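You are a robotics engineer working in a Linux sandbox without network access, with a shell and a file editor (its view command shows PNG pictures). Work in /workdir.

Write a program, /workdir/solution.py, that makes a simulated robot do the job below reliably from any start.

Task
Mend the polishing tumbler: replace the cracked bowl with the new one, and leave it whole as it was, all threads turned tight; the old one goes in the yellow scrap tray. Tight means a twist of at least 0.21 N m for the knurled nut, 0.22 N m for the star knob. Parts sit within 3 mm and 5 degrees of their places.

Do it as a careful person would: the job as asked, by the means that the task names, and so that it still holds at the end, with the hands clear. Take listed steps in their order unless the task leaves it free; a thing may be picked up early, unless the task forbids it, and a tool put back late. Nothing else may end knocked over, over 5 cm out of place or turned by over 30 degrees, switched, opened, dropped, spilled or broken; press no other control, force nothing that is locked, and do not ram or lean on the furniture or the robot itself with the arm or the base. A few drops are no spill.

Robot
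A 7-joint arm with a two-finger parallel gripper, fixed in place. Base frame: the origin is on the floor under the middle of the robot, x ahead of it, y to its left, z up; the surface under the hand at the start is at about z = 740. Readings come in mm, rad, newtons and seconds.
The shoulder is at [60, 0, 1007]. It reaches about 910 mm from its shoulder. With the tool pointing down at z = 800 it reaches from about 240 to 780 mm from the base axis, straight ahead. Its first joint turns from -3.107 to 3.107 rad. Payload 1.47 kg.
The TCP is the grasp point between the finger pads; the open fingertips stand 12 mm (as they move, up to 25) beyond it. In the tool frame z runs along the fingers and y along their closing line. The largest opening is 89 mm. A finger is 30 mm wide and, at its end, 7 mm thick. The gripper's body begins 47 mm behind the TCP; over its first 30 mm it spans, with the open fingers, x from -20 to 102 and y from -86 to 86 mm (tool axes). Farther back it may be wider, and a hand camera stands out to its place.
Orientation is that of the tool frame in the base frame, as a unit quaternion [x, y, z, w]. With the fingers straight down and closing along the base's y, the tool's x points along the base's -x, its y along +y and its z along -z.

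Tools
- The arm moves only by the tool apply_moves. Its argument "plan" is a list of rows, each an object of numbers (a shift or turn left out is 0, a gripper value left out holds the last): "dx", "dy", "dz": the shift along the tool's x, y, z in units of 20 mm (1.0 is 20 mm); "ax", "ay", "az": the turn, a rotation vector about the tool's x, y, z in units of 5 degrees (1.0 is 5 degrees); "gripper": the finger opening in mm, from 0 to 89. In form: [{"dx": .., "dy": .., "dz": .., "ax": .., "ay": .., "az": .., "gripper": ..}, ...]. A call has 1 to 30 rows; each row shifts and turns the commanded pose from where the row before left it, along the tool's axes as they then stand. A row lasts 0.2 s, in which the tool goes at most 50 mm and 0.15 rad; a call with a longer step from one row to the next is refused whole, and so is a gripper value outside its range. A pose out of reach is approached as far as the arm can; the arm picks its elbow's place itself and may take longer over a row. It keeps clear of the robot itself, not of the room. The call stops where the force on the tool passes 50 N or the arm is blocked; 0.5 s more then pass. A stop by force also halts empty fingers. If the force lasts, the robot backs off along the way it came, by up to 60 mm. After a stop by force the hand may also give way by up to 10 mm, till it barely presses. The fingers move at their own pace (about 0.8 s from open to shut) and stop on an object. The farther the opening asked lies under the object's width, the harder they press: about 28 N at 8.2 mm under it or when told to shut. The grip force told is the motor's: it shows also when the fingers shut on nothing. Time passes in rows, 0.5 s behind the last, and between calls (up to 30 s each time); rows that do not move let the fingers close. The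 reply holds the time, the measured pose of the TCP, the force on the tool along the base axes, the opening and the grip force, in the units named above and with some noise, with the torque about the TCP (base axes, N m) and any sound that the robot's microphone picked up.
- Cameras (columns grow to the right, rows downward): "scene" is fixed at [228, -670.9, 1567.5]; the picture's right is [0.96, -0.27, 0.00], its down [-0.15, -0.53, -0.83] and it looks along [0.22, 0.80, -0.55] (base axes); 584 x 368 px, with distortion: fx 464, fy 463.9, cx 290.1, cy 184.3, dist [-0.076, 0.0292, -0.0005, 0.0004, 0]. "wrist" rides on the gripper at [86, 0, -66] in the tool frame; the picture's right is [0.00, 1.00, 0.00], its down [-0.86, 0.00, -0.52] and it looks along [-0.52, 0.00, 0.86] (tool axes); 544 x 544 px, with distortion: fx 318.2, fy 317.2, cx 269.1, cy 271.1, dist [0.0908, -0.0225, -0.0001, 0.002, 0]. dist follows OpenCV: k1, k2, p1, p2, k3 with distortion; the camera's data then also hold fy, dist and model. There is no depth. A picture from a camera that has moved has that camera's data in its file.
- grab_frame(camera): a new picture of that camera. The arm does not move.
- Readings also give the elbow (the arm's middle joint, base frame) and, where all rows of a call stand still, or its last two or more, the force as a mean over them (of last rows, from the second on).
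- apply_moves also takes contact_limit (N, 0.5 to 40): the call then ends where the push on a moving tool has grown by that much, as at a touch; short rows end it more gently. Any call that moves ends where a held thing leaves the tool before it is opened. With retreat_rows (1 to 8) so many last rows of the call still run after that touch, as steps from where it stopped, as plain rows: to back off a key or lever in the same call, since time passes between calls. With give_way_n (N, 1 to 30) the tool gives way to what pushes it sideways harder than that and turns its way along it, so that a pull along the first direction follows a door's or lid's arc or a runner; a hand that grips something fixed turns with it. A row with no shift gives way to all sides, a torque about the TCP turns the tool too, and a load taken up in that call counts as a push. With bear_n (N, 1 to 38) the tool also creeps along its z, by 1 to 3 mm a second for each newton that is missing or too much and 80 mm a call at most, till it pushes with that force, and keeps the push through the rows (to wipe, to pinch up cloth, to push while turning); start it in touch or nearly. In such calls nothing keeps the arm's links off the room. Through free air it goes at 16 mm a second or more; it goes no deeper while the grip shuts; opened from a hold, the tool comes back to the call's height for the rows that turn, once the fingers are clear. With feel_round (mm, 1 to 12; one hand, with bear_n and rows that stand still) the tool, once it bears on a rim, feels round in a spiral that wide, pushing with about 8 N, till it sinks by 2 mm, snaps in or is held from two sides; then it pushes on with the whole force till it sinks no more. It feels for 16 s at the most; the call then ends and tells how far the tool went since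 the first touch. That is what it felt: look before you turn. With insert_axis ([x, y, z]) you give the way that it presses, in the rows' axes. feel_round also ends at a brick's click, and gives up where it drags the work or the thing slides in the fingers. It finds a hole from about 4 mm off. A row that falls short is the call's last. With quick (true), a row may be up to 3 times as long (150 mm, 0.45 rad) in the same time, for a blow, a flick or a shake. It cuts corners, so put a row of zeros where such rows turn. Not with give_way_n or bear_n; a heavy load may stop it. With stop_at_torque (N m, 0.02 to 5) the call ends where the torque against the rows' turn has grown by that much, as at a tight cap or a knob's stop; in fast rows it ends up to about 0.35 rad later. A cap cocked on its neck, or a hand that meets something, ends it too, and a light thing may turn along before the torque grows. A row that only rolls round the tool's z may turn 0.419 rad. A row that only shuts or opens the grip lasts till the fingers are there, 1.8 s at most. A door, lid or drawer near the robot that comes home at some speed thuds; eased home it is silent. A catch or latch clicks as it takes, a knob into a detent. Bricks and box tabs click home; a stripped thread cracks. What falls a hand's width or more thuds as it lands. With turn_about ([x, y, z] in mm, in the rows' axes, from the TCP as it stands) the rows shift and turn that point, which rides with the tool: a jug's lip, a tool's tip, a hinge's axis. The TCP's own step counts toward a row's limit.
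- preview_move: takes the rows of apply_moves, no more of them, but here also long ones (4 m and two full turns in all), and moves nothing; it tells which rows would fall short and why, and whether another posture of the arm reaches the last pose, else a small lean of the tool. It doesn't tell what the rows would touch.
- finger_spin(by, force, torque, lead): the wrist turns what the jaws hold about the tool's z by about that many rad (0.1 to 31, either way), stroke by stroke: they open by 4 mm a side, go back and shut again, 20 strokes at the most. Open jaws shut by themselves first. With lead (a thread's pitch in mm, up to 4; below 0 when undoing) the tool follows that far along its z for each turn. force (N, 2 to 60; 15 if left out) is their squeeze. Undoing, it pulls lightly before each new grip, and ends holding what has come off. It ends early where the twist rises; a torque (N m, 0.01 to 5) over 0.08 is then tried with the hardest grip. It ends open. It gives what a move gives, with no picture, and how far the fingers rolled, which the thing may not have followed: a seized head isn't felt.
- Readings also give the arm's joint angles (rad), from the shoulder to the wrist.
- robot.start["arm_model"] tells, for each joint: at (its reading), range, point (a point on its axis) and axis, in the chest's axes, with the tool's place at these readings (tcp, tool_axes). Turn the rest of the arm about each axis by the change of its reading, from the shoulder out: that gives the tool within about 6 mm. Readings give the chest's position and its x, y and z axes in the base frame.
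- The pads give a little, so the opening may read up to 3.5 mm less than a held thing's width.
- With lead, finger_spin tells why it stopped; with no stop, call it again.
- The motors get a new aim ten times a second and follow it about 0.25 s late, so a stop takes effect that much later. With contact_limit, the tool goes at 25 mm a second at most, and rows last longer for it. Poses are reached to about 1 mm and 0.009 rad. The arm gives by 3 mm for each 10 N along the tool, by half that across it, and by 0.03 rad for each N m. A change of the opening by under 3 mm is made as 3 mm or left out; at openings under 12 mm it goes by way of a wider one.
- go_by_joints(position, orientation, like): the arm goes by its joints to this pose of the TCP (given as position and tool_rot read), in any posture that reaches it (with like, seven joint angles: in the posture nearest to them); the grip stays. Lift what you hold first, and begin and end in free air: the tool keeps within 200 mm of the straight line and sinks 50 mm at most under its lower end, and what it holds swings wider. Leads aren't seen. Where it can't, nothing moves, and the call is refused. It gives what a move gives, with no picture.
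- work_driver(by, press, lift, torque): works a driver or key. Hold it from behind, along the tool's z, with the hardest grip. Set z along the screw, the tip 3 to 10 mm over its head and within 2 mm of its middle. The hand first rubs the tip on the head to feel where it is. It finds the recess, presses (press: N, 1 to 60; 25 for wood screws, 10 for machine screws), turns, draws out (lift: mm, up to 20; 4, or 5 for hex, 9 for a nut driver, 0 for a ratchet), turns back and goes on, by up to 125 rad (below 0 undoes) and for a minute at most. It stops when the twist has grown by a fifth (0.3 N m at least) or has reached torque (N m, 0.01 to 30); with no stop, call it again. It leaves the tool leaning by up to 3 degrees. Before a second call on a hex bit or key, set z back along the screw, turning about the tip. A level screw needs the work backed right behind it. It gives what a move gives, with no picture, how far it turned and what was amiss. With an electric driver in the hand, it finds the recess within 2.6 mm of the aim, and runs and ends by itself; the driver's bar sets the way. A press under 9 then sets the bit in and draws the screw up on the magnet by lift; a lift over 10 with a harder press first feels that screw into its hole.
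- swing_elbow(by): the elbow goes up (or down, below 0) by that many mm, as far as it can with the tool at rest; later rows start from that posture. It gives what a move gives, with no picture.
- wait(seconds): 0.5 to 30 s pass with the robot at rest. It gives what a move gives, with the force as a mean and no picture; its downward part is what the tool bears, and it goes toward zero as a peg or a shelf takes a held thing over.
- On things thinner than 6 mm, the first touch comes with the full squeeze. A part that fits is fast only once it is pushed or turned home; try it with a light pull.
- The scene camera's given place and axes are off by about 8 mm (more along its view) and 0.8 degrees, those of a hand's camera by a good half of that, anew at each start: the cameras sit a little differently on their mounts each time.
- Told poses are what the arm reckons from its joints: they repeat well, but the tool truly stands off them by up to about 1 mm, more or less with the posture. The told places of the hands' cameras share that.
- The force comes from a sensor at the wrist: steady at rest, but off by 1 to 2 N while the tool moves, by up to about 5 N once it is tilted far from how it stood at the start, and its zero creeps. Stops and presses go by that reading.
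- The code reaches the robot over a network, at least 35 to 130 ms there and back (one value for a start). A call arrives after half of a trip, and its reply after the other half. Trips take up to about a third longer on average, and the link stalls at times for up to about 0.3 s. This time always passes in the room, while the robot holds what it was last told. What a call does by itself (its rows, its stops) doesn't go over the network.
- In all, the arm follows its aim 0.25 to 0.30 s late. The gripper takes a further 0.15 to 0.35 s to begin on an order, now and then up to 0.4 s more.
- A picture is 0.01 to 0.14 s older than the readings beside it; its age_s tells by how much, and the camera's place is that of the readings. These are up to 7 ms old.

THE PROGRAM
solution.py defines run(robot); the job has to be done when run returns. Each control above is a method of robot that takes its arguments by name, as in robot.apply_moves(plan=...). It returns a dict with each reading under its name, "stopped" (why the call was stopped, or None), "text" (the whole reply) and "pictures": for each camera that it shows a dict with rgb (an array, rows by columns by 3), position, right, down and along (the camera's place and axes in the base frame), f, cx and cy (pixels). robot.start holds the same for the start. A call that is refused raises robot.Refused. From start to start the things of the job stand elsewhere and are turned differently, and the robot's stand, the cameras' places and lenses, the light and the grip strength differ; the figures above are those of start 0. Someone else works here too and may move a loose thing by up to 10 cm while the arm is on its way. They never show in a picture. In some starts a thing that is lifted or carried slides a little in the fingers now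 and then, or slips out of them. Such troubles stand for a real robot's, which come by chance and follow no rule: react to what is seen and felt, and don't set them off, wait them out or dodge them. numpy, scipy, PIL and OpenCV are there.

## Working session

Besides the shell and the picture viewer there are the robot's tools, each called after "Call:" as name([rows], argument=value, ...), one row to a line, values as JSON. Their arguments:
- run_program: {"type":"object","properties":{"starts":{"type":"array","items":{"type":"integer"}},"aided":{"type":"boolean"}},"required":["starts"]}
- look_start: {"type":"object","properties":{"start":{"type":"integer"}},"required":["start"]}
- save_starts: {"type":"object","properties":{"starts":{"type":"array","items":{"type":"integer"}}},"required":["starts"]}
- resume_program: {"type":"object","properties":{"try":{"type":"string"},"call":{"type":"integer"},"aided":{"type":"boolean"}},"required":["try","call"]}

Start 0 reads:
time_s: 0.0
position: [293.7, 316.8, 1061.8]
tool_rot: [-0.001, 1.0, -0.001, 0.0]
ft_force: [0.1, 0.0, 0.2]
ft_torque: [0.0, 0.02, 0.0]
finger_gap: 88.7
grip_force: 0.1
joint angles: [0.927, -0.29, 0.007, 2.066, 0.002, 1.367, -2.211]
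elbow: [39.9, -26.0, 1303.0]
chest position: [-0.0, 0.0, 1007.1]
chest axes: [[1.0, 0.0004, 0.0], [-0.0004, 1.0, 0.0], [0.0, 0.0, 1.0]]
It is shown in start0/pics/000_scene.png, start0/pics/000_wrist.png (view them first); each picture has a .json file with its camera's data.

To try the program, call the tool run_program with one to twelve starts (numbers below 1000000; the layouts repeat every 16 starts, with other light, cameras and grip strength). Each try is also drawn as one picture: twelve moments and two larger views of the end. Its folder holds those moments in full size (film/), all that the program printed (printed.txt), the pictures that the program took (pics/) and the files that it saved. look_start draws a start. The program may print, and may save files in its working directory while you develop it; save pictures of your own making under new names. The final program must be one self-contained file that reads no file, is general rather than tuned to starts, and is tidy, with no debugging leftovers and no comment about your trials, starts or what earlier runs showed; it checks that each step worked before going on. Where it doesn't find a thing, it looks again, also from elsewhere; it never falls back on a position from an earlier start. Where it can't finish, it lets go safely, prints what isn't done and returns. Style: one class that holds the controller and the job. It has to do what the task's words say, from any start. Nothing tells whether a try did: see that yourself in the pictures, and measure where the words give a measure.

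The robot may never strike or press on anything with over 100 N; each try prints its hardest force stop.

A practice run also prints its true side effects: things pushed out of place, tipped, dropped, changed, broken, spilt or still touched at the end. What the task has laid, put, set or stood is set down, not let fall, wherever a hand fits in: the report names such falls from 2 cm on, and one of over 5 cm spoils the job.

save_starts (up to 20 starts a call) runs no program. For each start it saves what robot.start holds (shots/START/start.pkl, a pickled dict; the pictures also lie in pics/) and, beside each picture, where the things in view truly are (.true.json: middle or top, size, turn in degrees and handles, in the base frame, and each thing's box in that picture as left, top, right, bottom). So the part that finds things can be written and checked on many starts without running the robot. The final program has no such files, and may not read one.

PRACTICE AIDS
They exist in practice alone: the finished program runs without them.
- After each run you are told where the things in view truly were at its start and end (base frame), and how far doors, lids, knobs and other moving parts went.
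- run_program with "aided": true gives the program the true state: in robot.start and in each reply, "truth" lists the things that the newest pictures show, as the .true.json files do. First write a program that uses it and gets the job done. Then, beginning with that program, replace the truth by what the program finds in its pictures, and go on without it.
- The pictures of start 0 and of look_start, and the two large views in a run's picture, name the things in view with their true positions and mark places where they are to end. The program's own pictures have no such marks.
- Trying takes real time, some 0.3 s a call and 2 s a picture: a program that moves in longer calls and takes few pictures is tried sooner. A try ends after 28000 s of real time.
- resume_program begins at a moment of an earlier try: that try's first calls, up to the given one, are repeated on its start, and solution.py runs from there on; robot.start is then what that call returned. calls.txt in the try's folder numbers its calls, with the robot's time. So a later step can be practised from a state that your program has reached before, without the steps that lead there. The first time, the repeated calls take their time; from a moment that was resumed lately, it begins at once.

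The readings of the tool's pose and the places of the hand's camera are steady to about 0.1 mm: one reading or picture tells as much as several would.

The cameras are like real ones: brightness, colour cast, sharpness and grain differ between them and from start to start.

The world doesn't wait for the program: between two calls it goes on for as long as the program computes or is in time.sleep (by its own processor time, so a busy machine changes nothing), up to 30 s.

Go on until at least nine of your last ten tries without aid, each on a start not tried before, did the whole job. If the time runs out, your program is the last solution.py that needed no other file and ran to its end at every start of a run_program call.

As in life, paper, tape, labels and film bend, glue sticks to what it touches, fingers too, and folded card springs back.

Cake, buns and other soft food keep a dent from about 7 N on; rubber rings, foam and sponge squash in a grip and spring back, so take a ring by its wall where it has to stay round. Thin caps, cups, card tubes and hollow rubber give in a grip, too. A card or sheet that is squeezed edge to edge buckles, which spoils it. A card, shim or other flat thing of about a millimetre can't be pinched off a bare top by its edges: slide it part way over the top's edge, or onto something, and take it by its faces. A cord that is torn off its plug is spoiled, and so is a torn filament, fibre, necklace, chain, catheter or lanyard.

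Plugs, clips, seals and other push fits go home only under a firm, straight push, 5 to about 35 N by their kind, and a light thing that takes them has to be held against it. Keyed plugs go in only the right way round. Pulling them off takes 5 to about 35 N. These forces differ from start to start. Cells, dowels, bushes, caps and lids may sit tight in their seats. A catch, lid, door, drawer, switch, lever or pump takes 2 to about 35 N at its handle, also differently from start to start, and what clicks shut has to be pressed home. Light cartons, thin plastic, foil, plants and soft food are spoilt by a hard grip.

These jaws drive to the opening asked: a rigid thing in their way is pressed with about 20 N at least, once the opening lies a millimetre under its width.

```bash
cd /workdir; ls -laR . | head -50; cat start0/pics/*.json; nproc; python3 -c "import cv2, scipy, numpy; print(cv2.__version__, scipy.__version__, numpy.__version__)"
```

```text
.:
total 16
drwxr-xr-x  4 agent agent 4096 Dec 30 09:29 .
drwxr-xr-x 22 root  root  4096 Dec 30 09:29 ..
drwxr-xr-x  2 agent agent 4096 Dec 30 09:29 pics
drwxr-xr-x  3 agent agent 4096 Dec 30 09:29 start0

./pics:
total 8
drwxr-xr-x 2 agent agent 4096 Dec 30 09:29 .
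drwxr-xr-x 4 agent agent 4096 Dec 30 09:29 ..

./start0:
total 12
drwxr-xr-x 3 agent agent 4096 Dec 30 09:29 .
drwxr-xr-x 4 agent agent 4096 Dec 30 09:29 ..
drwxr-xr-x 2 agent agent 4096 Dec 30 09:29 pics

./start0/pics:
total 640
drwxr-xr-x 2 agent agent   4096 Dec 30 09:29 .
drwxr-xr-x 3 agent agent   4096 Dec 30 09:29 ..
-rw-r--r-- 1 agent agent    273 Jan  1  1970 000_scene.json
-rw-r--r-- 1 agent agent 252331 Jan  1  1970 000_scene.png
-rw-r--r-- 1 agent agent    273 Jan  1  1970 000_wrist.json
-rw-r--r-- 1 agent agent 381925 Jan  1  1970 000_wrist.png
{"position": [228.0, -670.9, 1567.5], "right": [0.964, -0.2659, 0.0], "down": [-0.1467, -0.5317, -0.8342], "along": [0.2218, 0.8041, -0.5515], "f": 464.0, "cx": 290.1, "cy": 184.3, "fy": 463.9, "dist": [-0.076, 0.0292, -0.0005, 0.0004, 0], "model": "radial", "age_s": 0.03}{"position": [207.0, 316.1, 1127.6], "right": [-0.0032, 1.0, -0.0025], "down": [0.8565, 0.0041, 0.5161], "along": [0.5161, -0.0005, -0.8565], "f": 318.2, "cx": 269.1, "cy": 271.1, "fy": 317.2, "dist": [0.0908, -0.0225, -0.0001, 0.002, 0], "model": "radial", "age_s": 0.027}2
4.12.0 1.16.1 2.3.5
```

View /workdir/start0/pics/000_scene.png

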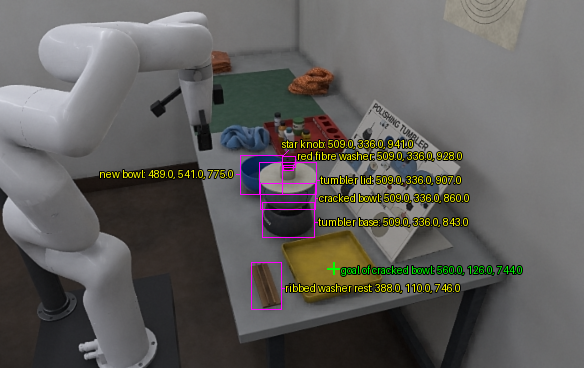

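View /workdir/start0/pics/000_wrist.png

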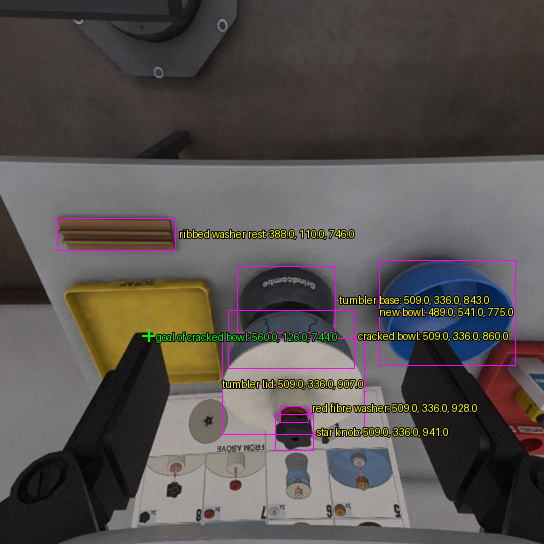

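Call:
save_starts(starts=[0,1,2,3,4,5,6,7,8,9,10,11,12,13,14,15])

```text
shots/0: start.pkl, pics/000_scene.true.json, pics/000_wrist.true.json
shots/1: start.pkl, pics/000_scene.true.json, pics/000_wrist.true.json
shots/2: start.pkl, pics/000_scene.true.json, pics/000_wrist.true.json
shots/3: start.pkl, pics/000_scene.true.json, pics/000_wrist.true.json
shots/4: start.pkl, pics/000_scene.true.json, pics/000_wrist.true.json
shots/5: start.pkl, pics/000_scene.true.json, pics/000_wrist.true.json
shots/6: start.pkl, pics/000_scene.true.json, pics/000_wrist.true.json
shots/7: start.pkl, pics/000_scene.true.json, pics/000_wrist.true.json
shots/8: start.pkl, pics/000_scene.true.json, pics/000_wrist.true.json
shots/9: start.pkl, pics/000_scene.true.json, pics/000_wrist.true.json
shots/10: start.pkl, pics/000_scene.true.json, pics/000_wrist.true.json
shots/11: start.pkl, pics/000_scene.true.json, pics/000_wrist.true.json
shots/12: start.pkl, pics/000_scene.true.json, pics/000_wrist.true.json
shots/13: start.pkl, pics/000_scene.true.json, pics/000_wrist.true.json
shots/14: start.pkl, pics/000_scene.true.json, pics/000_wrist.true.json
shots/15: start.pkl, pics/000_scene.true.json, pics/000_wrist.true.json
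```

```bash
cd /workdir; ls -R shots/0; cat shots/0/pics/000_scene.true.json; echo; cat shots/0/pics/000_wrist.true.json; python3 -c "
import pickle
s=pickle.load(open('shots/0/start.pkl','rb'))
for k,v in s.items():
    if k=='pictures':
        for c,p in v.items(): print(c,{a:(b if a!='rgb' else b.shape) for a,b in p.items()})
    else: print(k,v)
"
python3 -c "
import cv2, numpy as np
for cam,n in (('scene',4),('wrist',4)):
    ims=[cv2.imread(f'shots/{i}/pics/000_{cam}.png') for i in range(16)]
    for i,im in enumerate(ims): cv2.putText(im,str(i),(5,25),0,0.9,(0,255,0),2)
    for h in range(2):
        cv2.imwrite(f'pics/m_{cam}{h}.png',np.vstack([np.hstack(ims[h*8+r*4:h*8+r*4+4]) for r in range(2)]))
"
```

```text
shots/0:
pics
start.pkl

shots/0/pics:
000_scene.json
000_scene.png
000_scene.true.json
000_wrist.json
000_wrist.png
000_wrist.true.json
{"time_s": 0.0, "things": [{"name": "tumbler base", "centre": [509.0, 336.0, 843.0], "size": [148.0, 148.0, 206.0], "yaw": -91.0, "tilt": 0, "foot_top_z": [740.0, 946.0], "box": [262, 202, 314, 237]}, {"name": "new bowl", "centre": [489.0, 541.0, 775.0], "size": [151.0, 151.0, 70.0], "yaw": -52.0, "tilt": 0, "foot_top_z": [740.0, 810.0], "box": [240, 155, 282, 194]}, {"name": "tumbler lid", "centre": [509.0, 336.0, 907.0], "size": [156.0, 156.0, 36.0], "yaw": -91.0, "tilt": 0, "foot_top_z": [889.0, 925.0], "box": [259, 162, 316, 194]}, {"name": "red fibre washer", "centre": [509.0, 336.0, 928.0], "size": [28.0, 28.0, 6.0], "yaw": -91.0, "tilt": 0, "foot_top_z": [925.0, 931.0], "box": [283, 165, 293, 170]}, {"name": "star knob", "centre": [509.0, 336.0, 941.0], "size": [38.0, 38.0, 20.0], "yaw": -91.0, "tilt": 0, "foot_top_z": [931.0, 951.0], "box": [282, 156, 295, 167]}, {"name": "cracked bowl", "centre": [509.0, 336.0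, 860.0], "size": [151.0, 151.0, 70.0], "yaw": -91.0, "tilt": 0, "foot_top_z": [825.0, 895.0], "box": [260, 183, 315, 209]}, {"name": "yellow scrap tray", "top": [560.0, 126.0, 744.0], "size": [190.0, 190.0], "yaw": 92.0}, {"name": "ribbed washer rest", "centre": [388.0, 110.0, 746.0], "size": [140.0, 44.0, 13.0], "yaw": -90.0, "tilt": 0, "foot_top_z": [740.0, 753.0], "box": [251, 262, 281, 309]}]}
{"time_s": 0.0, "things": [{"name": "tumbler base", "centre": [509.0, 336.0, 843.0], "size": [148.0, 148.0, 206.0], "yaw": -91.0, "tilt": 0, "foot_top_z": [740.0, 946.0], "box": [237, 266, 335, 332]}, {"name": "new bowl", "centre": [489.0, 541.0, 775.0], "size": [151.0, 151.0, 70.0], "yaw": -52.0, "tilt": 0, "foot_top_z": [740.0, 810.0], "box": [379, 260, 515, 365]}, {"name": "tumbler lid", "centre": [509.0, 336.0, 907.0], "size": [156.0, 156.0, 36.0], "yaw": -91.0, "tilt": 0, "foot_top_z": [889.0, 925.0], "box": [222, 338, 364, 434]}, {"name": "red fibre washer", "centre": [509.0, 336.0, 928.0], "size": [28.0, 28.0, 6.0], "yaw": -91.0, "tilt": 0, "foot_top_z": [925.0, 931.0], "box": [280, 406, 308, 422]}, {"name": "star knob", "centre": [509.0, 336.0, 941.0], "size": [38.0, 38.0, 20.0], "yaw": -91.0, "tilt": 0, "foot_top_z": [931.0, 951.0], "box": [275, 414, 313, 450]}, {"name": "cracked bowl", "centre": [509.0, 336.0, 860.0], "size": [151.0, 151.0, 70.0], "yaw": -91.0, "tilt": 0, "foot_top_z": [825.0, 895.0], "box": [228, 310, 354, 368]}, {"name": "yellow scrap tray", "top": [560.0, 126.0, 744.0], "size": [190.0, 190.0], "yaw": 92.0}, {"name": "ribbed washer rest", "centre": [388.0, 110.0, 746.0], "size": [140.0, 44.0, 13.0], "yaw": -90.0, "tilt": 0, "foot_top_z": [740.0, 753.0], "box": [57, 218, 175, 250]}]}stopped None
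text time_s: 0.0
position: [293.7, 316.8, 1061.8]
tool_rot: [-0.001, 1.0, -0.001, 0.0]
ft_force: [0.1, 0.0, 0.2]
ft_torque: [0.0, 0.02, 0.0]
finger_gap: 88.7
grip_force: 0.1
joint angles: [0.927, -0.29, 0.007, 2.066, 0.002, 1.367, -2.211]
elbow: [39.9, -26.0, 1303.0]
chest position: [-0.0, 0.0, 1007.1]
chest axes: [[1.0, 0.0004, 0.0], [-0.0004, 1.0, 0.0], [0.0, 0.0, 1.0]]
time_s 0.0
position [293.7, 316.8, 1061.8]
tool_rot [-0.001, 1.0, -0.001, 0.0]
ft_force [0.1, 0.0, 0.2]
ft_torque [0.0, 0.02, 0.0]
finger_gap 88.7
grip_force 0.1
joint angles [0.927, -0.29, 0.007, 2.066, 0.002, 1.367, -2.211]
elbow [39.9, -26.0, 1303.0]
chest position [-0.0, 0.0, 1007.1]
chest axes [[1.0, 0.0004, 0.0], [-0.0004, 1.0, 0.0], [0.0, 0.0, 1.0]]
scene {'position': array([ 228. , -670.9, 1567.5]), 'right': array([ 0.964 , -0.2659,  0.    ]), 'down': array([-0.1467, -0.5317, -0.8342]), 'along': array([ 0.2218,  0.8041, -0.5515]), 'f': 464.0, 'cx': 290.1, 'cy': 184.3, 'fy': 463.9, 'dist': array([-0.076 ,  0.0292, -0.0005,  0.0004,  0.    ]), 'model': 'radial', 'age_s': 0.03, 'rgb': (368, 584, 3)}
wrist {'position': array([ 207. ,  316.1, 1127.6]), 'right': array([-0.0032,  1.    , -0.0025]), 'down': array([0.8565, 0.0041, 0.5161]), 'along': array([ 5.161e-01, -5.000e-04, -8.565e-01]), 'f': 318.2, 'cx': 269.1, 'cy': 271.1, 'fy': 317.2, 'dist': array([ 0.0908, -0.0225, -0.0001,  0.002 ,  0.    ]), 'model': 'radial', 'age_s': 0.027, 'rgb': (544, 544, 3)}
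arm_model {'at': [0.92677, -0.28903, 0.00698, 2.0656, 0.00175, 1.36589, -2.21046], 'range': [[-3.05433, 3.05433], [-2.02458, 2.05949], [-3.05433, 3.05433], [-0.05236, 3.15905], [-3.05433, 3.05433], [-1.65806, 3.10669], [-3.05433, 3.05433]], 'point': [[60.0, 0.0, 0.0], [60.0, 0.0, 0.0], [9.9, -66.8, 280.9], [39.8, -26.3, 295.8], [248.7, 255.9, 301.7], [248.7, 255.9, 301.7], [293.9, 316.8, 204.6]], 'axis': [[0.0, 0.0, 1.0], [-0.7997, 0.6004, 0.0], [-0.1711, -0.2279, 0.9585], [-0.8037, 0.5951, -0.002], [0.5828, 0.7865, -0.2044], [-0.8035, 0.5954, -0.0003], [-0.0004, -0.001, -1.0]], 'slides': [False, False, False, False, False, False, False], 'tcp': [293.9, 316.7, 54.8], 'tool_axes': [[-1.0, -0.002, 0.0004], [-0.002, 1.0, -0.001], [-0.0004, -0.001, -1.0]]}
```

View /workdir/pics/m_scene0.png

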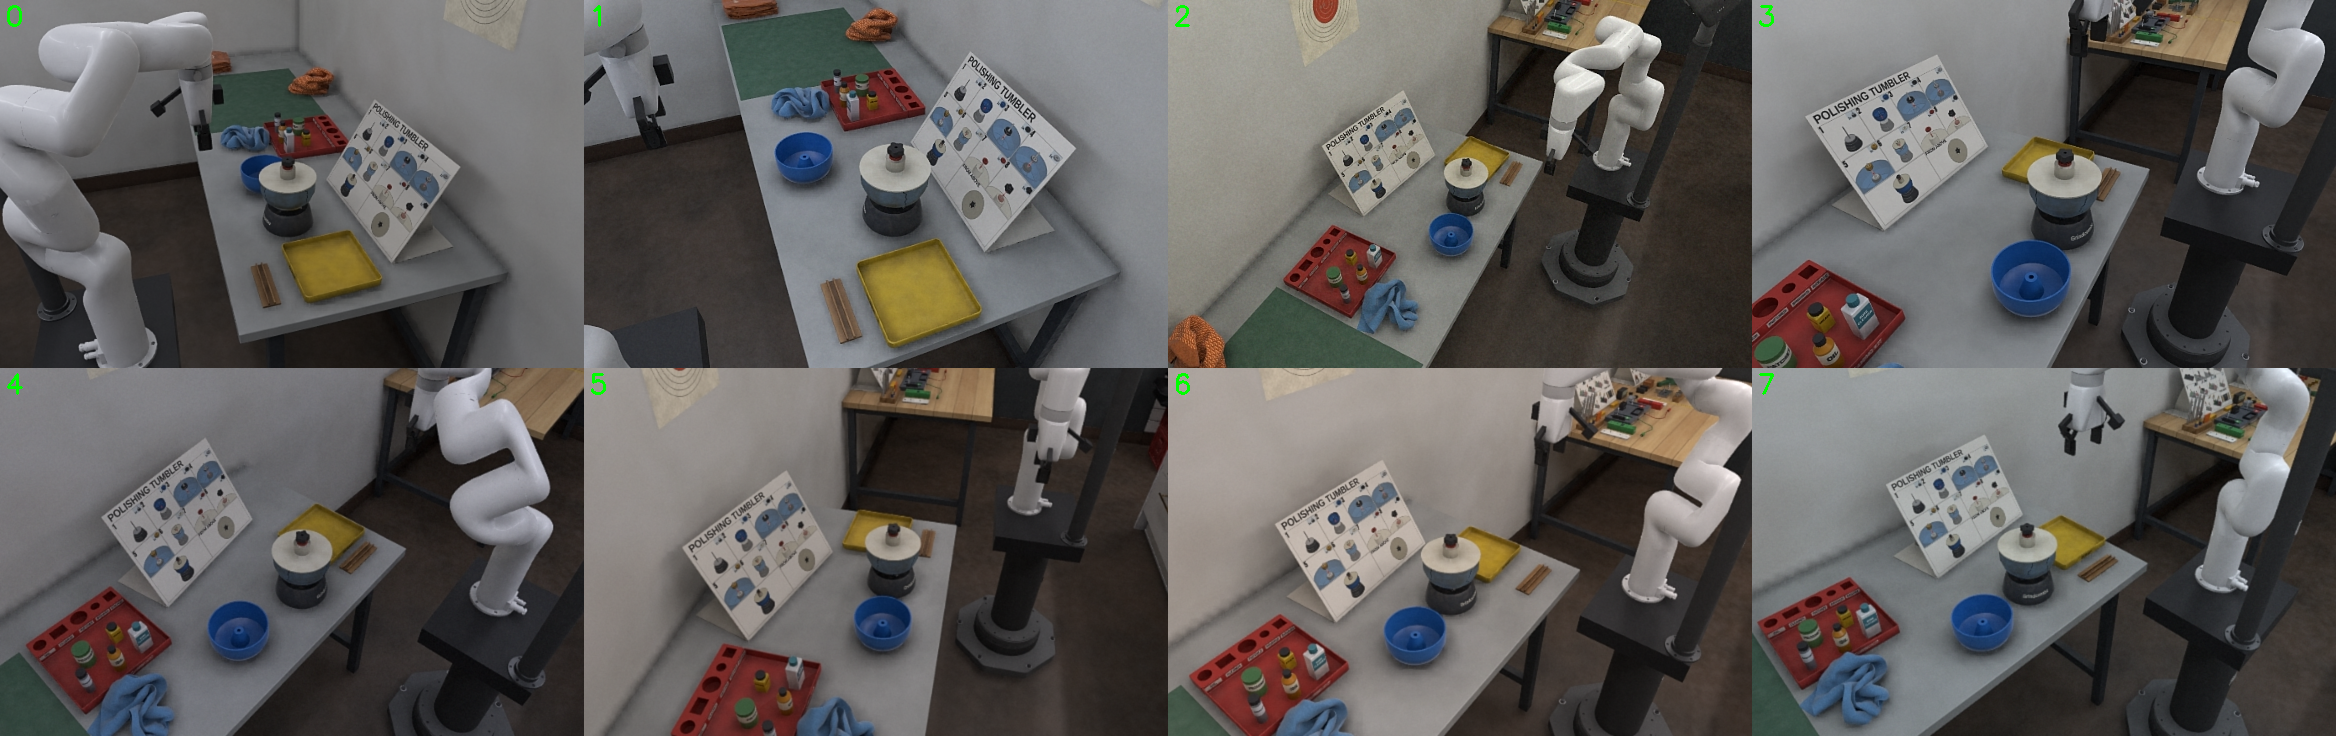

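View /workdir/pics/m_wrist0.png

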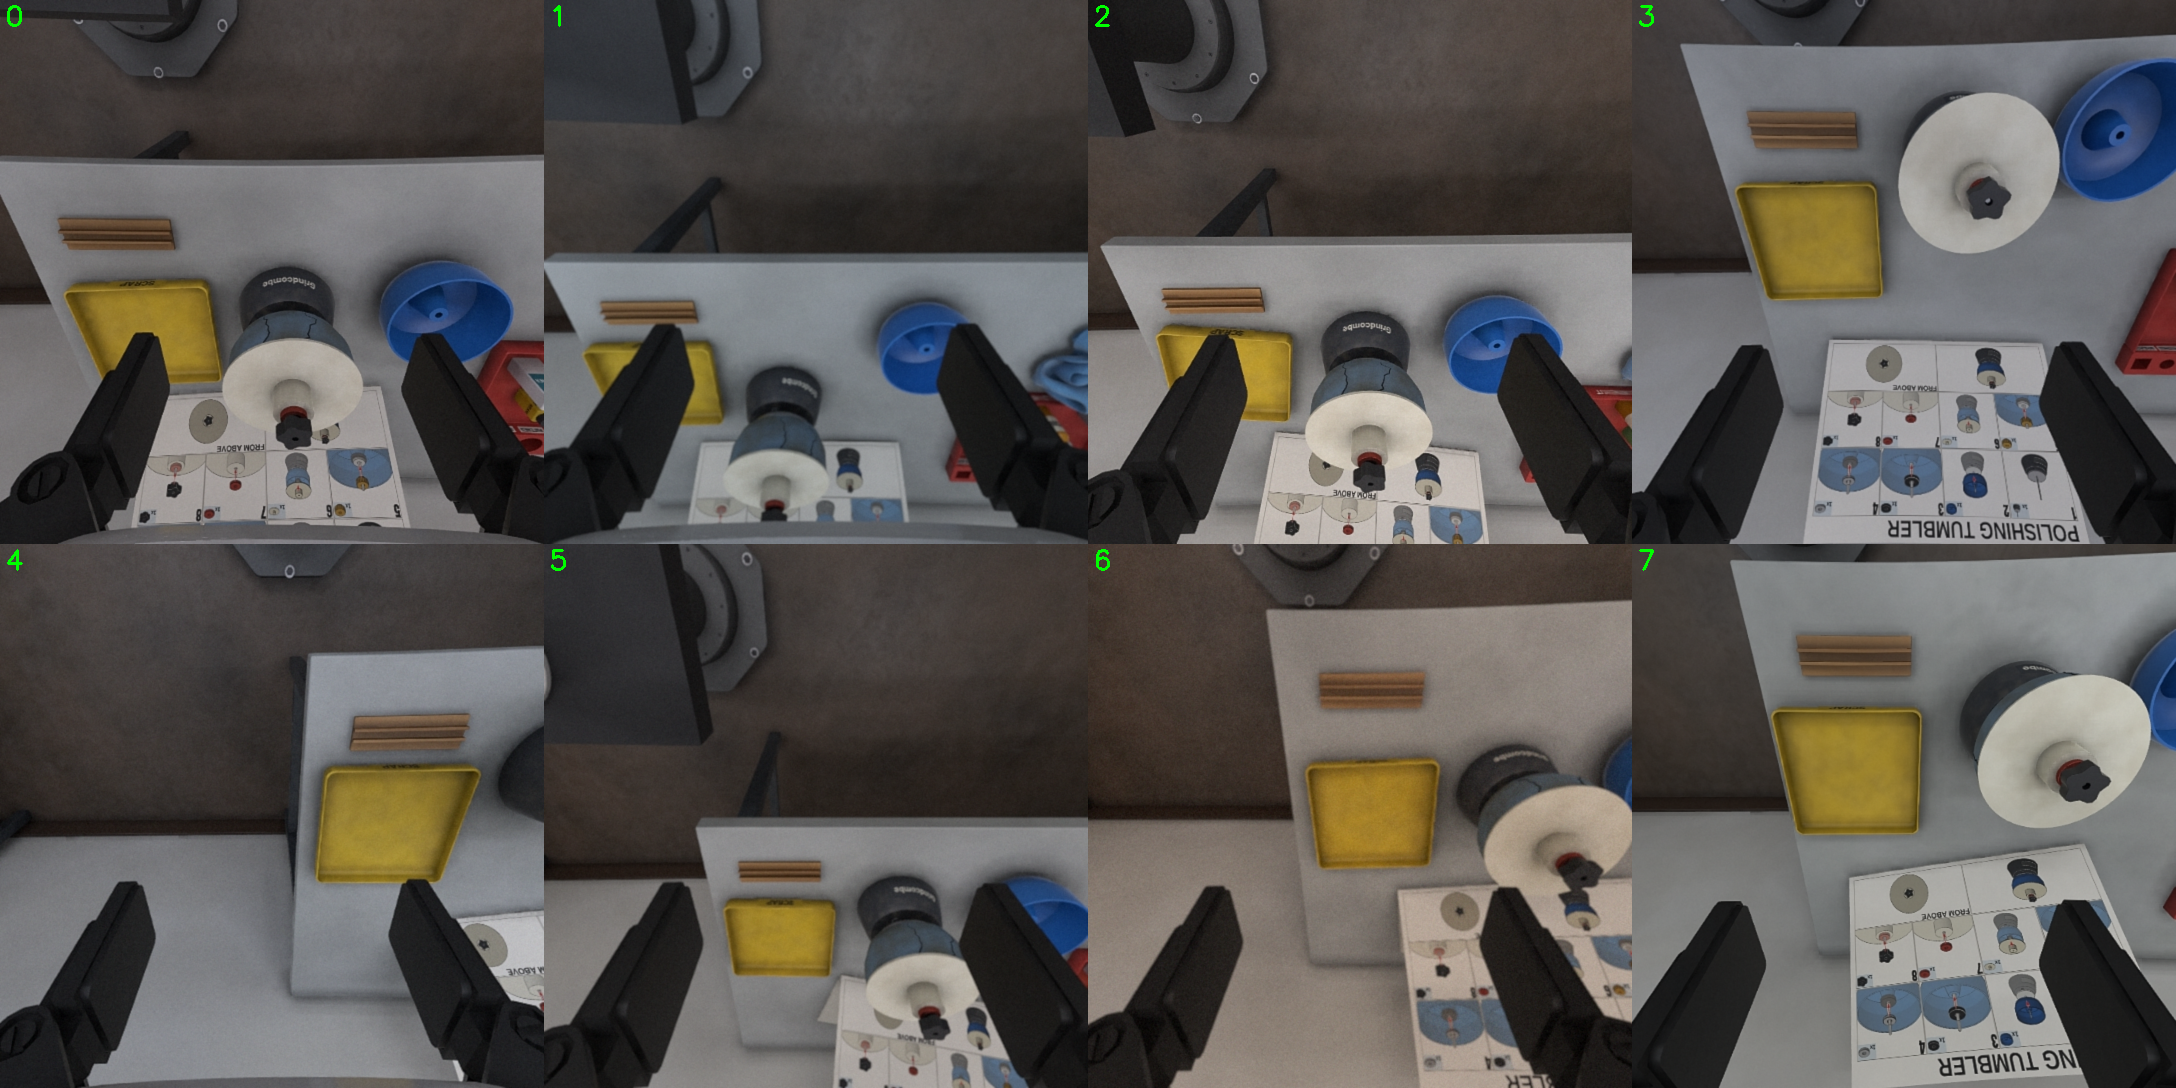

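View /workdir/pics/m_wrist1.png

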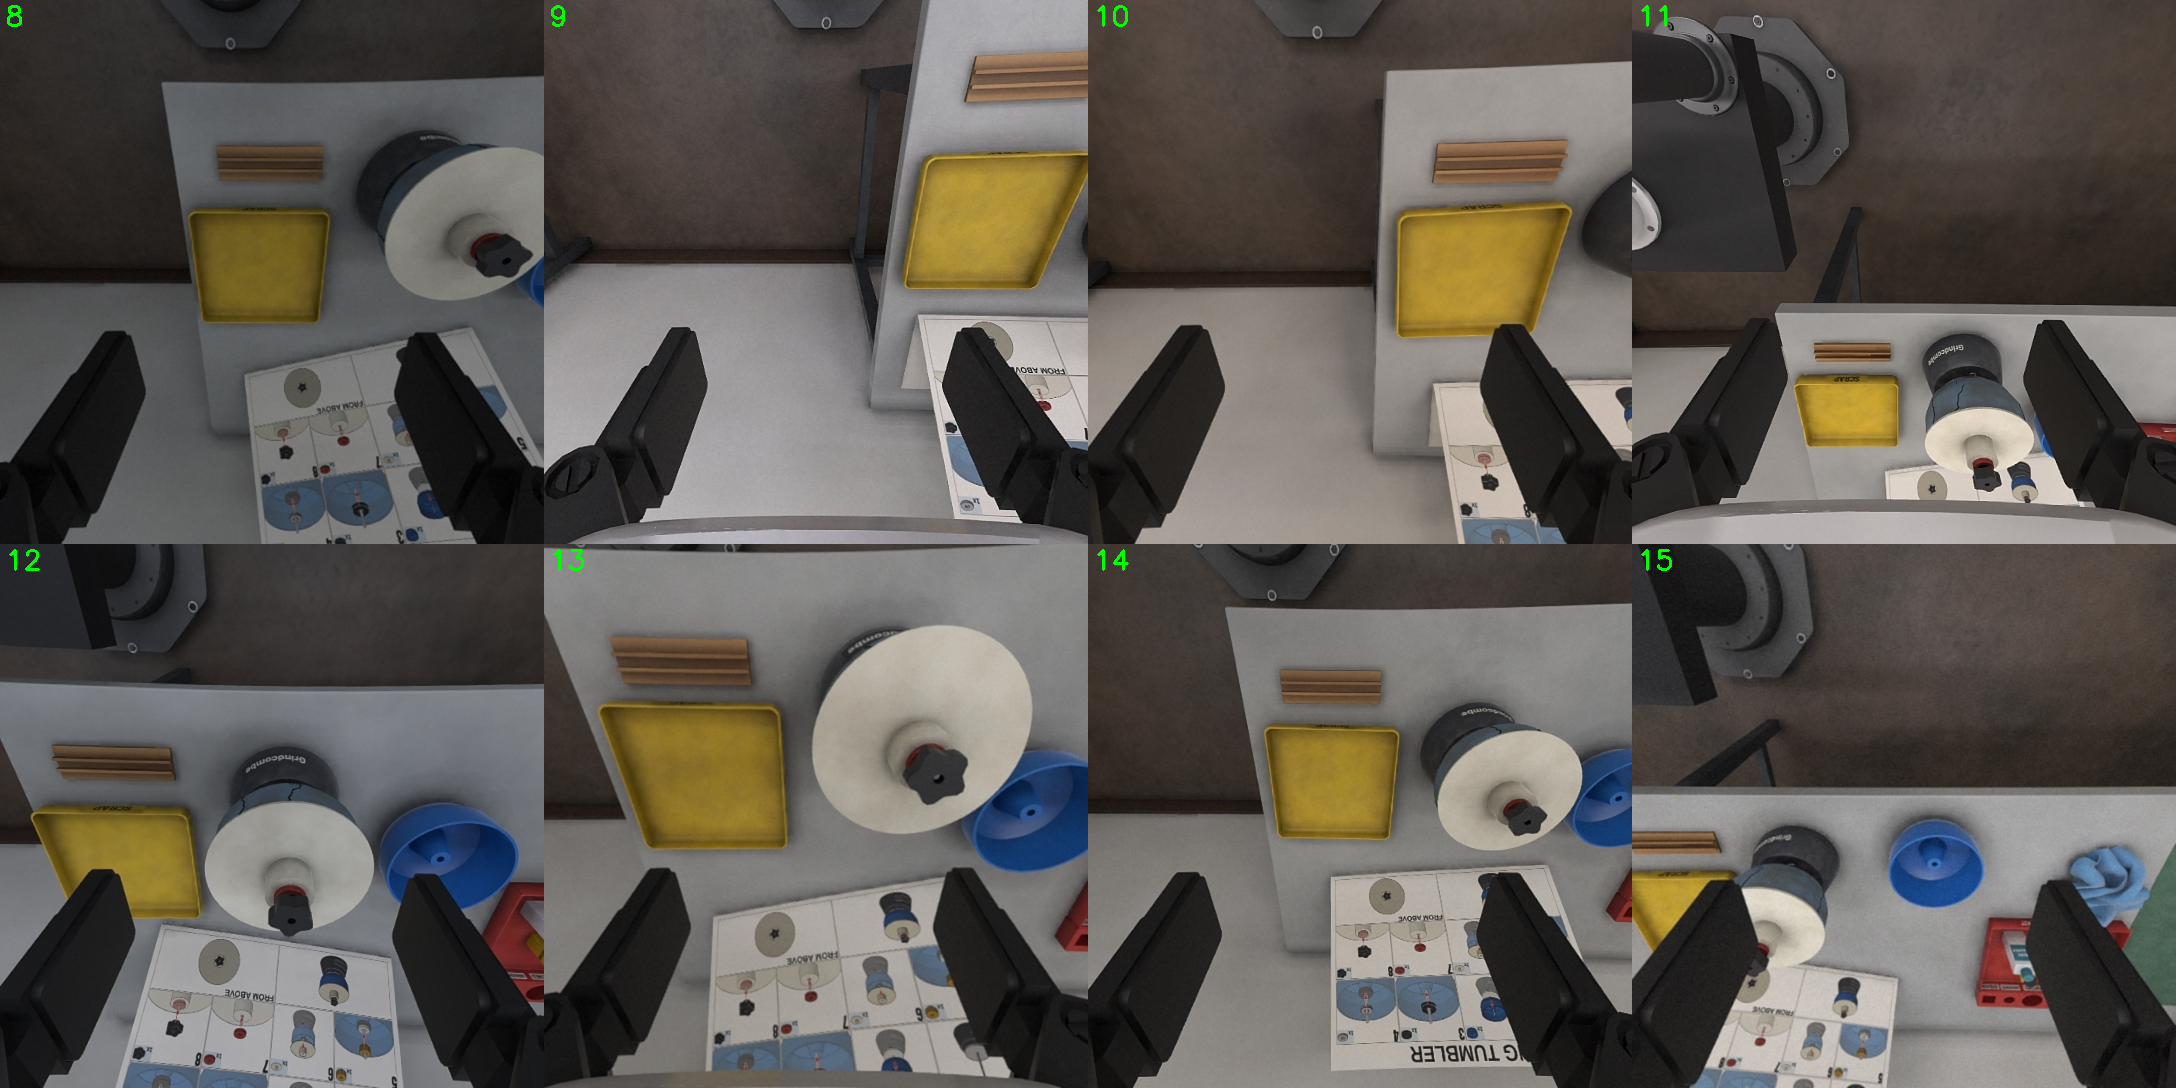

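```bash
cd /workdir; python3 -c "
import pickle,json
for i in range(16):
    s=pickle.load(open(f'shots/{i}/start.pkl','rb'))
    th={}
    for c in ('scene','wrist'):
        for t in json.load(open(f'shots/{i}/pics/000_{c}.true.json'))['things']: th[t['name']]=t
    print(i,s['position'],s['tool_rot'],s['chest position'],s['pictures']['scene']['position'])
    for n,t in th.items():
        print('    ',n,t.get('centre',t.get('top')),t['size'],t['yaw']) if n in ('tumbler base','new bowl','yellow scrap tray','ribbed washer rest') or i<0 else None
    print('    ',[ (n[:8],t['size'],t['foot_top_z'],t['yaw']) for n,t in th.items() if n not in ('tumbler base','new bowl','yellow scrap tray','ribbed washer rest')])
"
```

```text
0 [293.7, 316.8, 1061.8] [-0.001, 1.0, -0.001, 0.0] [-0.0, 0.0, 1007.1] [ 228.  -670.9 1567.5]
     tumbler base [509.0, 336.0, 843.0] [148.0, 148.0, 206.0] -91.0
     new bowl [489.0, 541.0, 775.0] [151.0, 151.0, 70.0] -52.0
     yellow scrap tray [560.0, 126.0, 744.0] [190.0, 190.0] 92.0
     ribbed washer rest [388.0, 110.0, 746.0] [140.0, 44.0, 13.0] -90.0
     [('tumbler ', [156.0, 156.0, 36.0], [889.0, 925.0], -91.0), ('red fibr', [28.0, 28.0, 6.0], [925.0, 931.0], -91.0), ('star kno', [38.0, 38.0, 20.0], [931.0, 951.0], -91.0), ('cracked ', [151.0, 151.0, 70.0], [825.0, 895.0], -91.0)]
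1 [196.1, 366.5, 1082.2] [0.0, 1.0, -0.002, 0.0] [0.1, 0.1, 1007.1] [ 344.2 -331.9 1523.9]
     tumbler base [635.0, 314.0, 843.0] [148.0, 148.0, 206.0] -122.0
     new bowl [478.0, 546.0, 775.0] [151.0, 151.0, 70.0] -110.0
     yellow scrap tray [598.0, 95.0, 744.0] [190.0, 190.0] 90.0
     [('tumbler ', [156.0, 156.0, 36.0], [889.0, 925.0], -122.0), ('red fibr', [28.0, 28.0, 6.0], [925.0, 931.0], -122.0), ('star kno', [38.0, 38.0, 20.0], [931.0, 951.0], -122.0), ('cracked ', [151.0, 151.0, 70.0], [825.0, 895.0], -122.0)]
2 [185.3, 477.3, 1069.9] [0.0, 1.0, 0.0, 0.0] [-0.0, 0.1, 1006.8] [ -17.  1545.9 2019.2]
     tumbler base [482.0, 486.0, 843.0] [148.0, 148.0, 206.0] -91.0
     new bowl [441.0, 677.0, 775.0] [151.0, 151.0, 70.0] -95.0
     ribbed washer rest [388.0, 260.0, 746.0] [140.0, 44.0, 13.0] -90.0
     [('tumbler ', [156.0, 156.0, 36.0], [889.0, 925.0], -91.0), ('red fibr', [28.0, 28.0, 6.0], [925.0, 931.0], -91.0), ('star kno', [38.0, 38.0, 20.0], [931.0, 951.0], -91.0), ('cracked ', [151.0, 151.0, 70.0], [825.0, 895.0], -91.0)]
3 [360.1, 290.7, 1155.1] [0.0, 1.0, 0.0, 0.0] [-0.0, -0.0, 1007.0] [  92.4  990.  1388.7]
     tumbler base [368.0, 365.0, 843.0] [148.0, 148.0, 206.0] -108.0
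     new bowl [345.0, 557.0, 775.0] [151.0, 151.0, 70.0] -88.0
     yellow scrap tray [505.0, 155.0, 744.0] [190.0, 190.0] 91.0
     ribbed washer rest [338.0, 160.0, 746.0] [140.0, 44.0, 13.0] -90.0
     [('tumbler ', [156.0, 156.0, 36.0], [889.0, 925.0], -108.0), ('red fibr', [28.0, 28.0, 6.0], [925.0, 931.0], -108.0), ('star kno', [38.0, 38.0, 20.0], [931.0, 951.0], -108.0), ('cracked ', [151.0, 151.0, 70.0], [825.0, 895.0], -108.0)]
4 [400.8, -70.4, 1083.3] [0.0, 1.0, 0.0, 0.0] [0.0, 0.1, 1007.0] [ -47.4  979.4 1738.9]
     tumbler base [489.0, 317.0, 843.0] [148.0, 148.0, 206.0] -71.0
     new bowl [500.0, 550.0, 775.0] [151.0, 151.0, 70.0] -80.0
     yellow scrap tray [580.0, 108.0, 752.0] [200.0, 200.0, 25.0] -90.0
     ribbed washer rest [438.0, 110.0, 746.0] [140.0, 44.0, 13.0] -90.0
     [('tumbler ', [156.0, 156.0, 36.0], [889.0, 925.0], -71.0), ('red fibr', [28.0, 28.0, 6.0], [925.0, 931.0], -71.0), ('star kno', [38.0, 38.0, 20.0], [931.0, 951.0], -71.0), ('cracked ', [151.0, 151.0, 70.0], [825.0, 895.0], -71.0)]
5 [99.9, 375.6, 1099.3] [-0.001, 1.0, 0.001, 0.0] [-0.2, -0.1, 1006.9] [ 304.9 1507.7 1696.4]
     tumbler base [467.0, 520.0, 843.0] [148.0, 148.0, 206.0] -106.0
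     new bowl [451.0, 723.0, 775.0] [151.0, 151.0, 70.0] -78.0
     yellow scrap tray [552.0, 305.0, 744.0] [190.0, 190.0] 88.0
     [('tumbler ', [156.0, 156.0, 36.0], [889.0, 925.0], -106.0), ('red fibr', [28.0, 28.0, 6.0], [925.0, 931.0], -106.0), ('star kno', [38.0, 38.0, 20.0], [931.0, 951.0], -106.0), ('cracked ', [151.0, 151.0, 70.0], [825.0, 895.0], -106.0)]
6 [347.4, 144.8, 1138.0] [0.0, 1.0, 0.0, 0.0] [0.0, -0.0, 1007.0] [-110.5 1139.5 1636.7]
     tumbler base [486.0, 372.0, 843.0] [148.0, 148.0, 206.0] -89.0
     new bowl [444.0, 569.0, 775.0] [151.0, 151.0, 70.0] -90.0
     yellow scrap tray [535.0, 166.0, 752.0] [200.0, 200.0, 25.0] -88.0
     ribbed washer rest [338.0, 160.0, 746.0] [140.0, 44.0, 13.0] -90.0
     [('tumbler ', [156.0, 156.0, 36.0], [889.0, 925.0], -89.0), ('red fibr', [28.0, 28.0, 6.0], [925.0, 931.0], -89.0), ('star kno', [38.0, 38.0, 20.0], [931.0, 951.0], -89.0), ('cracked ', [151.0, 151.0, 70.0], [825.0, 895.0], -89.0)]
7 [379.4, 265.8, 1142.4] [0.001, 1.0, 0.0, 0.0] [0.0, 0.1, 1006.9] [-300.1 1086.2 1609.3]
     tumbler base [419.0, 422.0, 843.0] [148.0, 148.0, 206.0] -113.0
     new bowl [371.0, 622.0, 775.0] [151.0, 151.0, 70.0] -81.0
     yellow scrap tray [498.0, 195.0, 752.0] [200.0, 200.0, 25.0] -90.0
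     ribbed washer rest [338.0, 210.0, 746.0] [140.0, 44.0, 13.0] -90.0
     [('tumbler ', [156.0, 156.0, 36.0], [889.0, 925.0], -113.0), ('red fibr', [28.0, 28.0, 6.0], [925.0, 931.0], -113.0), ('star kno', [38.0, 38.0, 20.0], [931.0, 951.0], -113.0), ('cracked ', [151.0, 151.0, 70.0], [825.0, 895.0], -113.0)]
8 [376.0, 110.7, 1120.4] [0.0, 1.0, 0.001, 0.0] [-0.0, -0.0, 1006.8] [-115.   710.8 1405.4]
     tumbler base [422.0, 303.0, 843.0] [148.0, 148.0, 206.0] -108.0
     new bowl [510.0, 531.0, 775.0] [151.0, 151.0, 70.0] -91.0
     yellow scrap tray [548.0, 95.0, 752.0] [200.0, 200.0, 25.0] -90.0
     ribbed washer rest [388.0, 110.0, 746.0] [140.0, 44.0, 13.0] -90.0
     [('tumbler ', [156.0, 156.0, 36.0], [889.0, 925.0], -108.0), ('red fibr', [28.0, 28.0, 6.0], [925.0, 931.0], -108.0), ('star kno', [38.0, 38.0, 20.0], [931.0, 951.0], -108.0), ('cracked ', [151.0, 151.0, 70.0], [825.0, 895.0], -108.0)]
9 [417.0, -36.4, 1113.2] [0.0, 1.0, 0.0, 0.001] [-0.0, 0.1, 1007.1] [ -22.  1200.7 1693.5]
     tumbler base [517.0, 417.0, 843.0] [148.0, 148.0, 206.0] -108.0
     new bowl [424.0, 630.0, 775.0] [151.0, 151.0, 70.0] -121.0
     yellow scrap tray [517.0, 202.0, 752.0] [200.0, 200.0, 25.0] -90.0
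     [('tumbler ', [156.0, 156.0, 36.0], [889.0, 925.0], -108.0), ('red fibr', [28.0, 28.0, 6.0], [925.0, 931.0], -108.0), ('star kno', [38.0, 38.0, 20.0], [931.0, 951.0], -108.0), ('cracked ', [151.0, 151.0, 70.0], [825.0, 895.0], -108.0)]
10 [378.8, 98.5, 1061.6] [0.0, 1.0, -0.001, -0.001] [0.0, -0.2, 1006.9] [ 275.9 1070.7 1448.4]
     tumbler base [458.0, 453.0, 843.0] [148.0, 148.0, 206.0] -88.0
     new bowl [502.0, 686.0, 775.0] [151.0, 151.0, 70.0] -76.0
     yellow scrap tray [537.0, 254.0, 752.0] [200.0, 200.0, 25.0] -87.0
     ribbed washer rest [388.0, 260.0, 746.0] [140.0, 44.0, 13.0] -90.0
     [('tumbler ', [156.0, 156.0, 36.0], [889.0, 925.0], -88.0), ('red fibr', [28.0, 28.0, 6.0], [925.0, 931.0], -88.0), ('star kno', [38.0, 38.0, 20.0], [931.0, 951.0], -88.0), ('cracked ', [151.0, 151.0, 70.0], [825.0, 895.0], -88.0)]
11 [-17.5, 401.8, 1103.8] [0.0, 1.0, 0.0, 0.0] [-0.0, -0.1, 1007.2] [-645.6 1147.5 2107.3]
     tumbler base [361.0, 514.0, 843.0] [148.0, 148.0, 206.0] -52.0
     new bowl [481.0, 738.0, 775.0] [151.0, 151.0, 70.0] -75.0
     yellow scrap tray [498.0, 295.0, 744.0] [190.0, 190.0] 90.0
     [('tumbler ', [156.0, 156.0, 36.0], [889.0, 925.0], -52.0), ('red fibr', [28.0, 28.0, 6.0], [925.0, 931.0], -52.0), ('star kno', [38.0, 38.0, 20.0], [931.0, 951.0], -52.0), ('cracked ', [151.0, 151.0, 70.0], [825.0, 895.0], -52.0)]
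12 [210.0, 401.5, 1059.7] [-0.001, 1.0, 0.0, 0.001] [-0.0, 0.1, 1007.0] [  33.7 1396.7 1557.4]
     tumbler base [332.0, 422.0, 843.0] [148.0, 148.0, 206.0] -78.0
     new bowl [399.0, 629.0, 775.0] [151.0, 151.0, 70.0] -81.0
     yellow scrap tray [448.0, 195.0, 752.0] [200.0, 200.0, 25.0] -90.0
     ribbed washer rest [288.0, 210.0, 746.0] [140.0, 44.0, 13.0] -90.0
     [('tumbler ', [156.0, 156.0, 36.0], [889.0, 925.0], -78.0), ('red fibr', [28.0, 28.0, 6.0], [925.0, 931.0], -78.0), ('star kno', [38.0, 38.0, 20.0], [931.0, 951.0], -78.0), ('cracked ', [151.0, 151.0, 70.0], [825.0, 895.0], -78.0)]
13 [327.9, 399.9, 1061.7] [0.0, 1.0, 0.0, 0.0] [-0.0, 0.1, 1007.0] [ 386.  -346.7 1160.7]
     tumbler base [329.0, 477.0, 843.0] [148.0, 148.0, 206.0] -82.0
     new bowl [454.0, 664.0, 775.0] [151.0, 151.0, 70.0] -84.0
     yellow scrap tray [428.0, 262.0, 752.0] [200.0, 200.0, 25.0] -90.0
     ribbed washer rest [288.0, 260.0, 746.0] [140.0, 44.0, 13.0] -90.0
     [('tumbler ', [156.0, 156.0, 36.0], [889.0, 925.0], -82.0), ('red fibr', [28.0, 28.0, 6.0], [925.0, 931.0], -82.0), ('star kno', [38.0, 38.0, 20.0], [931.0, 951.0], -82.0), ('cracked ', [151.0, 151.0, 70.0], [825.0, 895.0], -82.0)]
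14 [332.5, 243.1, 1164.0] [-0.002, 1.0, 0.0, 0.0] [0.0, -0.2, 1006.9] [ 334.7 -276.6 1424.8]
     tumbler base [431.0, 421.0, 843.0] [148.0, 148.0, 206.0] -97.0
     new bowl [494.0, 645.0, 775.0] [151.0, 151.0, 70.0] -87.0
     yellow scrap tray [490.0, 209.0, 752.0] [200.0, 200.0, 25.0] -91.0
     ribbed washer rest [338.0, 210.0, 746.0] [140.0, 44.0, 13.0] -90.0
     [('tumbler ', [156.0, 156.0, 36.0], [889.0, 925.0], -97.0), ('red fibr', [28.0, 28.0, 6.0], [925.0, 931.0], -97.0), ('star kno', [38.0, 38.0, 20.0], [931.0, 951.0], -97.0), ('cracked ', [151.0, 151.0, 70.0], [825.0, 895.0], -97.0)]
15 [140.8, 490.0, 1135.2] [0.0, 1.0, 0.0, 0.0] [0.2, 0.2, 1007.1] [ 165.4  970.4 1451.4]
     tumbler base [424.0, 310.0, 843.0] [148.0, 148.0, 206.0] -64.0
     new bowl [401.0, 549.0, 775.0] [151.0, 151.0, 70.0] -94.0
     [('tumbler ', [156.0, 156.0, 36.0], [889.0, 925.0], -64.0), ('red fibr', [28.0, 28.0, 6.0], [925.0, 931.0], -64.0), ('star kno', [38.0, 38.0, 20.0], [931.0, 951.0], -64.0), ('cracked ', [151.0, 151.0, 70.0], [825.0, 895.0], -64.0)]
```

```bash
cd /workdir; mkdir -p dev; cat > dev/base.py <<'EOF'
import numpy as np, cv2, json
from scipy.spatial.transform import Rotation as Rot

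def down(yaw_deg=0.0, pitch=0.0):
    R0=np.array([[-1,0,0],[0,1,0],[0,0,-1.0]])
    return Rot.from_euler('z',yaw_deg,degrees=True).as_matrix()@R0@Rot.from_euler('y',pitch,degrees=True).as_matrix()

class Arm:
    def __init__(s,robot):
        s.r=robot; s.last=robot.start
        s.p=np.array(robot.start['position'],float); s.R=Rot.from_quat(robot.start['tool_rot']).as_matrix()
    def pose(s):
        return np.array(s.last['position'],float), Rot.from_quat(s.last['tool_rot']).as_matrix()
    def rows(s,p,R,step=40,ang=0.13,start=None):
        p0,R0=start or s.pose()
        p=np.array(p,float)
        rv=Rot.from_matrix(R0.T@R).as_rotvec()
        n=int(max(1,np.ceil(np.linalg.norm(p-p0)/step),np.ceil(np.linalg.norm(rv)/ang)))
        rows=[]; Rc=R0
        for i in range(n):
            d=Rc.T@(p-p0)/n/20; a=np.degrees(rv/n)/5
            rows.append(dict(dx=d[0],dy=d[1],dz=d[2],ax=a[0],ay=a[1],az=a[2]))
            Rc=Rc@Rot.from_rotvec(rv/n).as_matrix()
        return [{k:float(v) for k,v in r.items()} for r in rows]
    def go(s,p,R,gripper=None,step=40,**kw):
        rows=s.rows(p,R,step)
        if gripper is not None: rows[0]['gripper']=gripper
        for i in range(0,len(rows),30):
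            s.last=s.r.apply_moves(plan=rows[i:i+30],**kw)
            if s.last['stopped']: break
        return s.last
    def show(s,tag=''):
        l=s.last
        print(tag,'t',l['time_s'],l['position'],l['tool_rot'],'F',l['ft_force'],'T',l['ft_torque'],'gap',l['finger_gap'],l['grip_force'],'stop',l['stopped'])
EOF
cat dev/base.py > solution.py; cat >> solution.py <<'EOF'
def run(robot):
    a=Arm(robot)
    print(robot.start.keys())
    a.go([420,336,1100],down(0)); a.show('a'); print(a.last['text']); print(a.last.keys(), a.last['pictures'].keys())
    robot.grab_frame(camera='wrist')
    a.go([640,336,1020],down(0,-10)); a.show('b')
    robot.grab_frame(camera='wrist')
    a.go([640,336,1020],down(0,20)); a.show('b')
    robot.grab_frame(camera='wrist')
    a.go([509,336,1020],down(0)); a.show('b')
    r=robot.grab_frame(camera='wrist'); print(r['text'], r.keys())
    a.go([509,336,980],down(0)); a.show('b')
    robot.grab_frame(camera='wrist')
    a.go([509,336,1020],down(0)); a.show('b')
    a.go([489,541,1020],down(0)); a.show('b')
    a.go([489,541,880],down(0)); a.show('b')
    robot.grab_frame(camera='wrist')
    a.go([489,541,1020],down(0)); a.show('b')
    a.go([388,110,1020],down(0)); a.show('b')
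    a.go([388,110,800],down(0)); a.show('b')
    robot.grab_frame(camera='wrist')
    a.go([388,110,800],down(90)); a.show('b')
    robot.grab_frame(camera='wrist')
EOF
```

```text
(no output)
```

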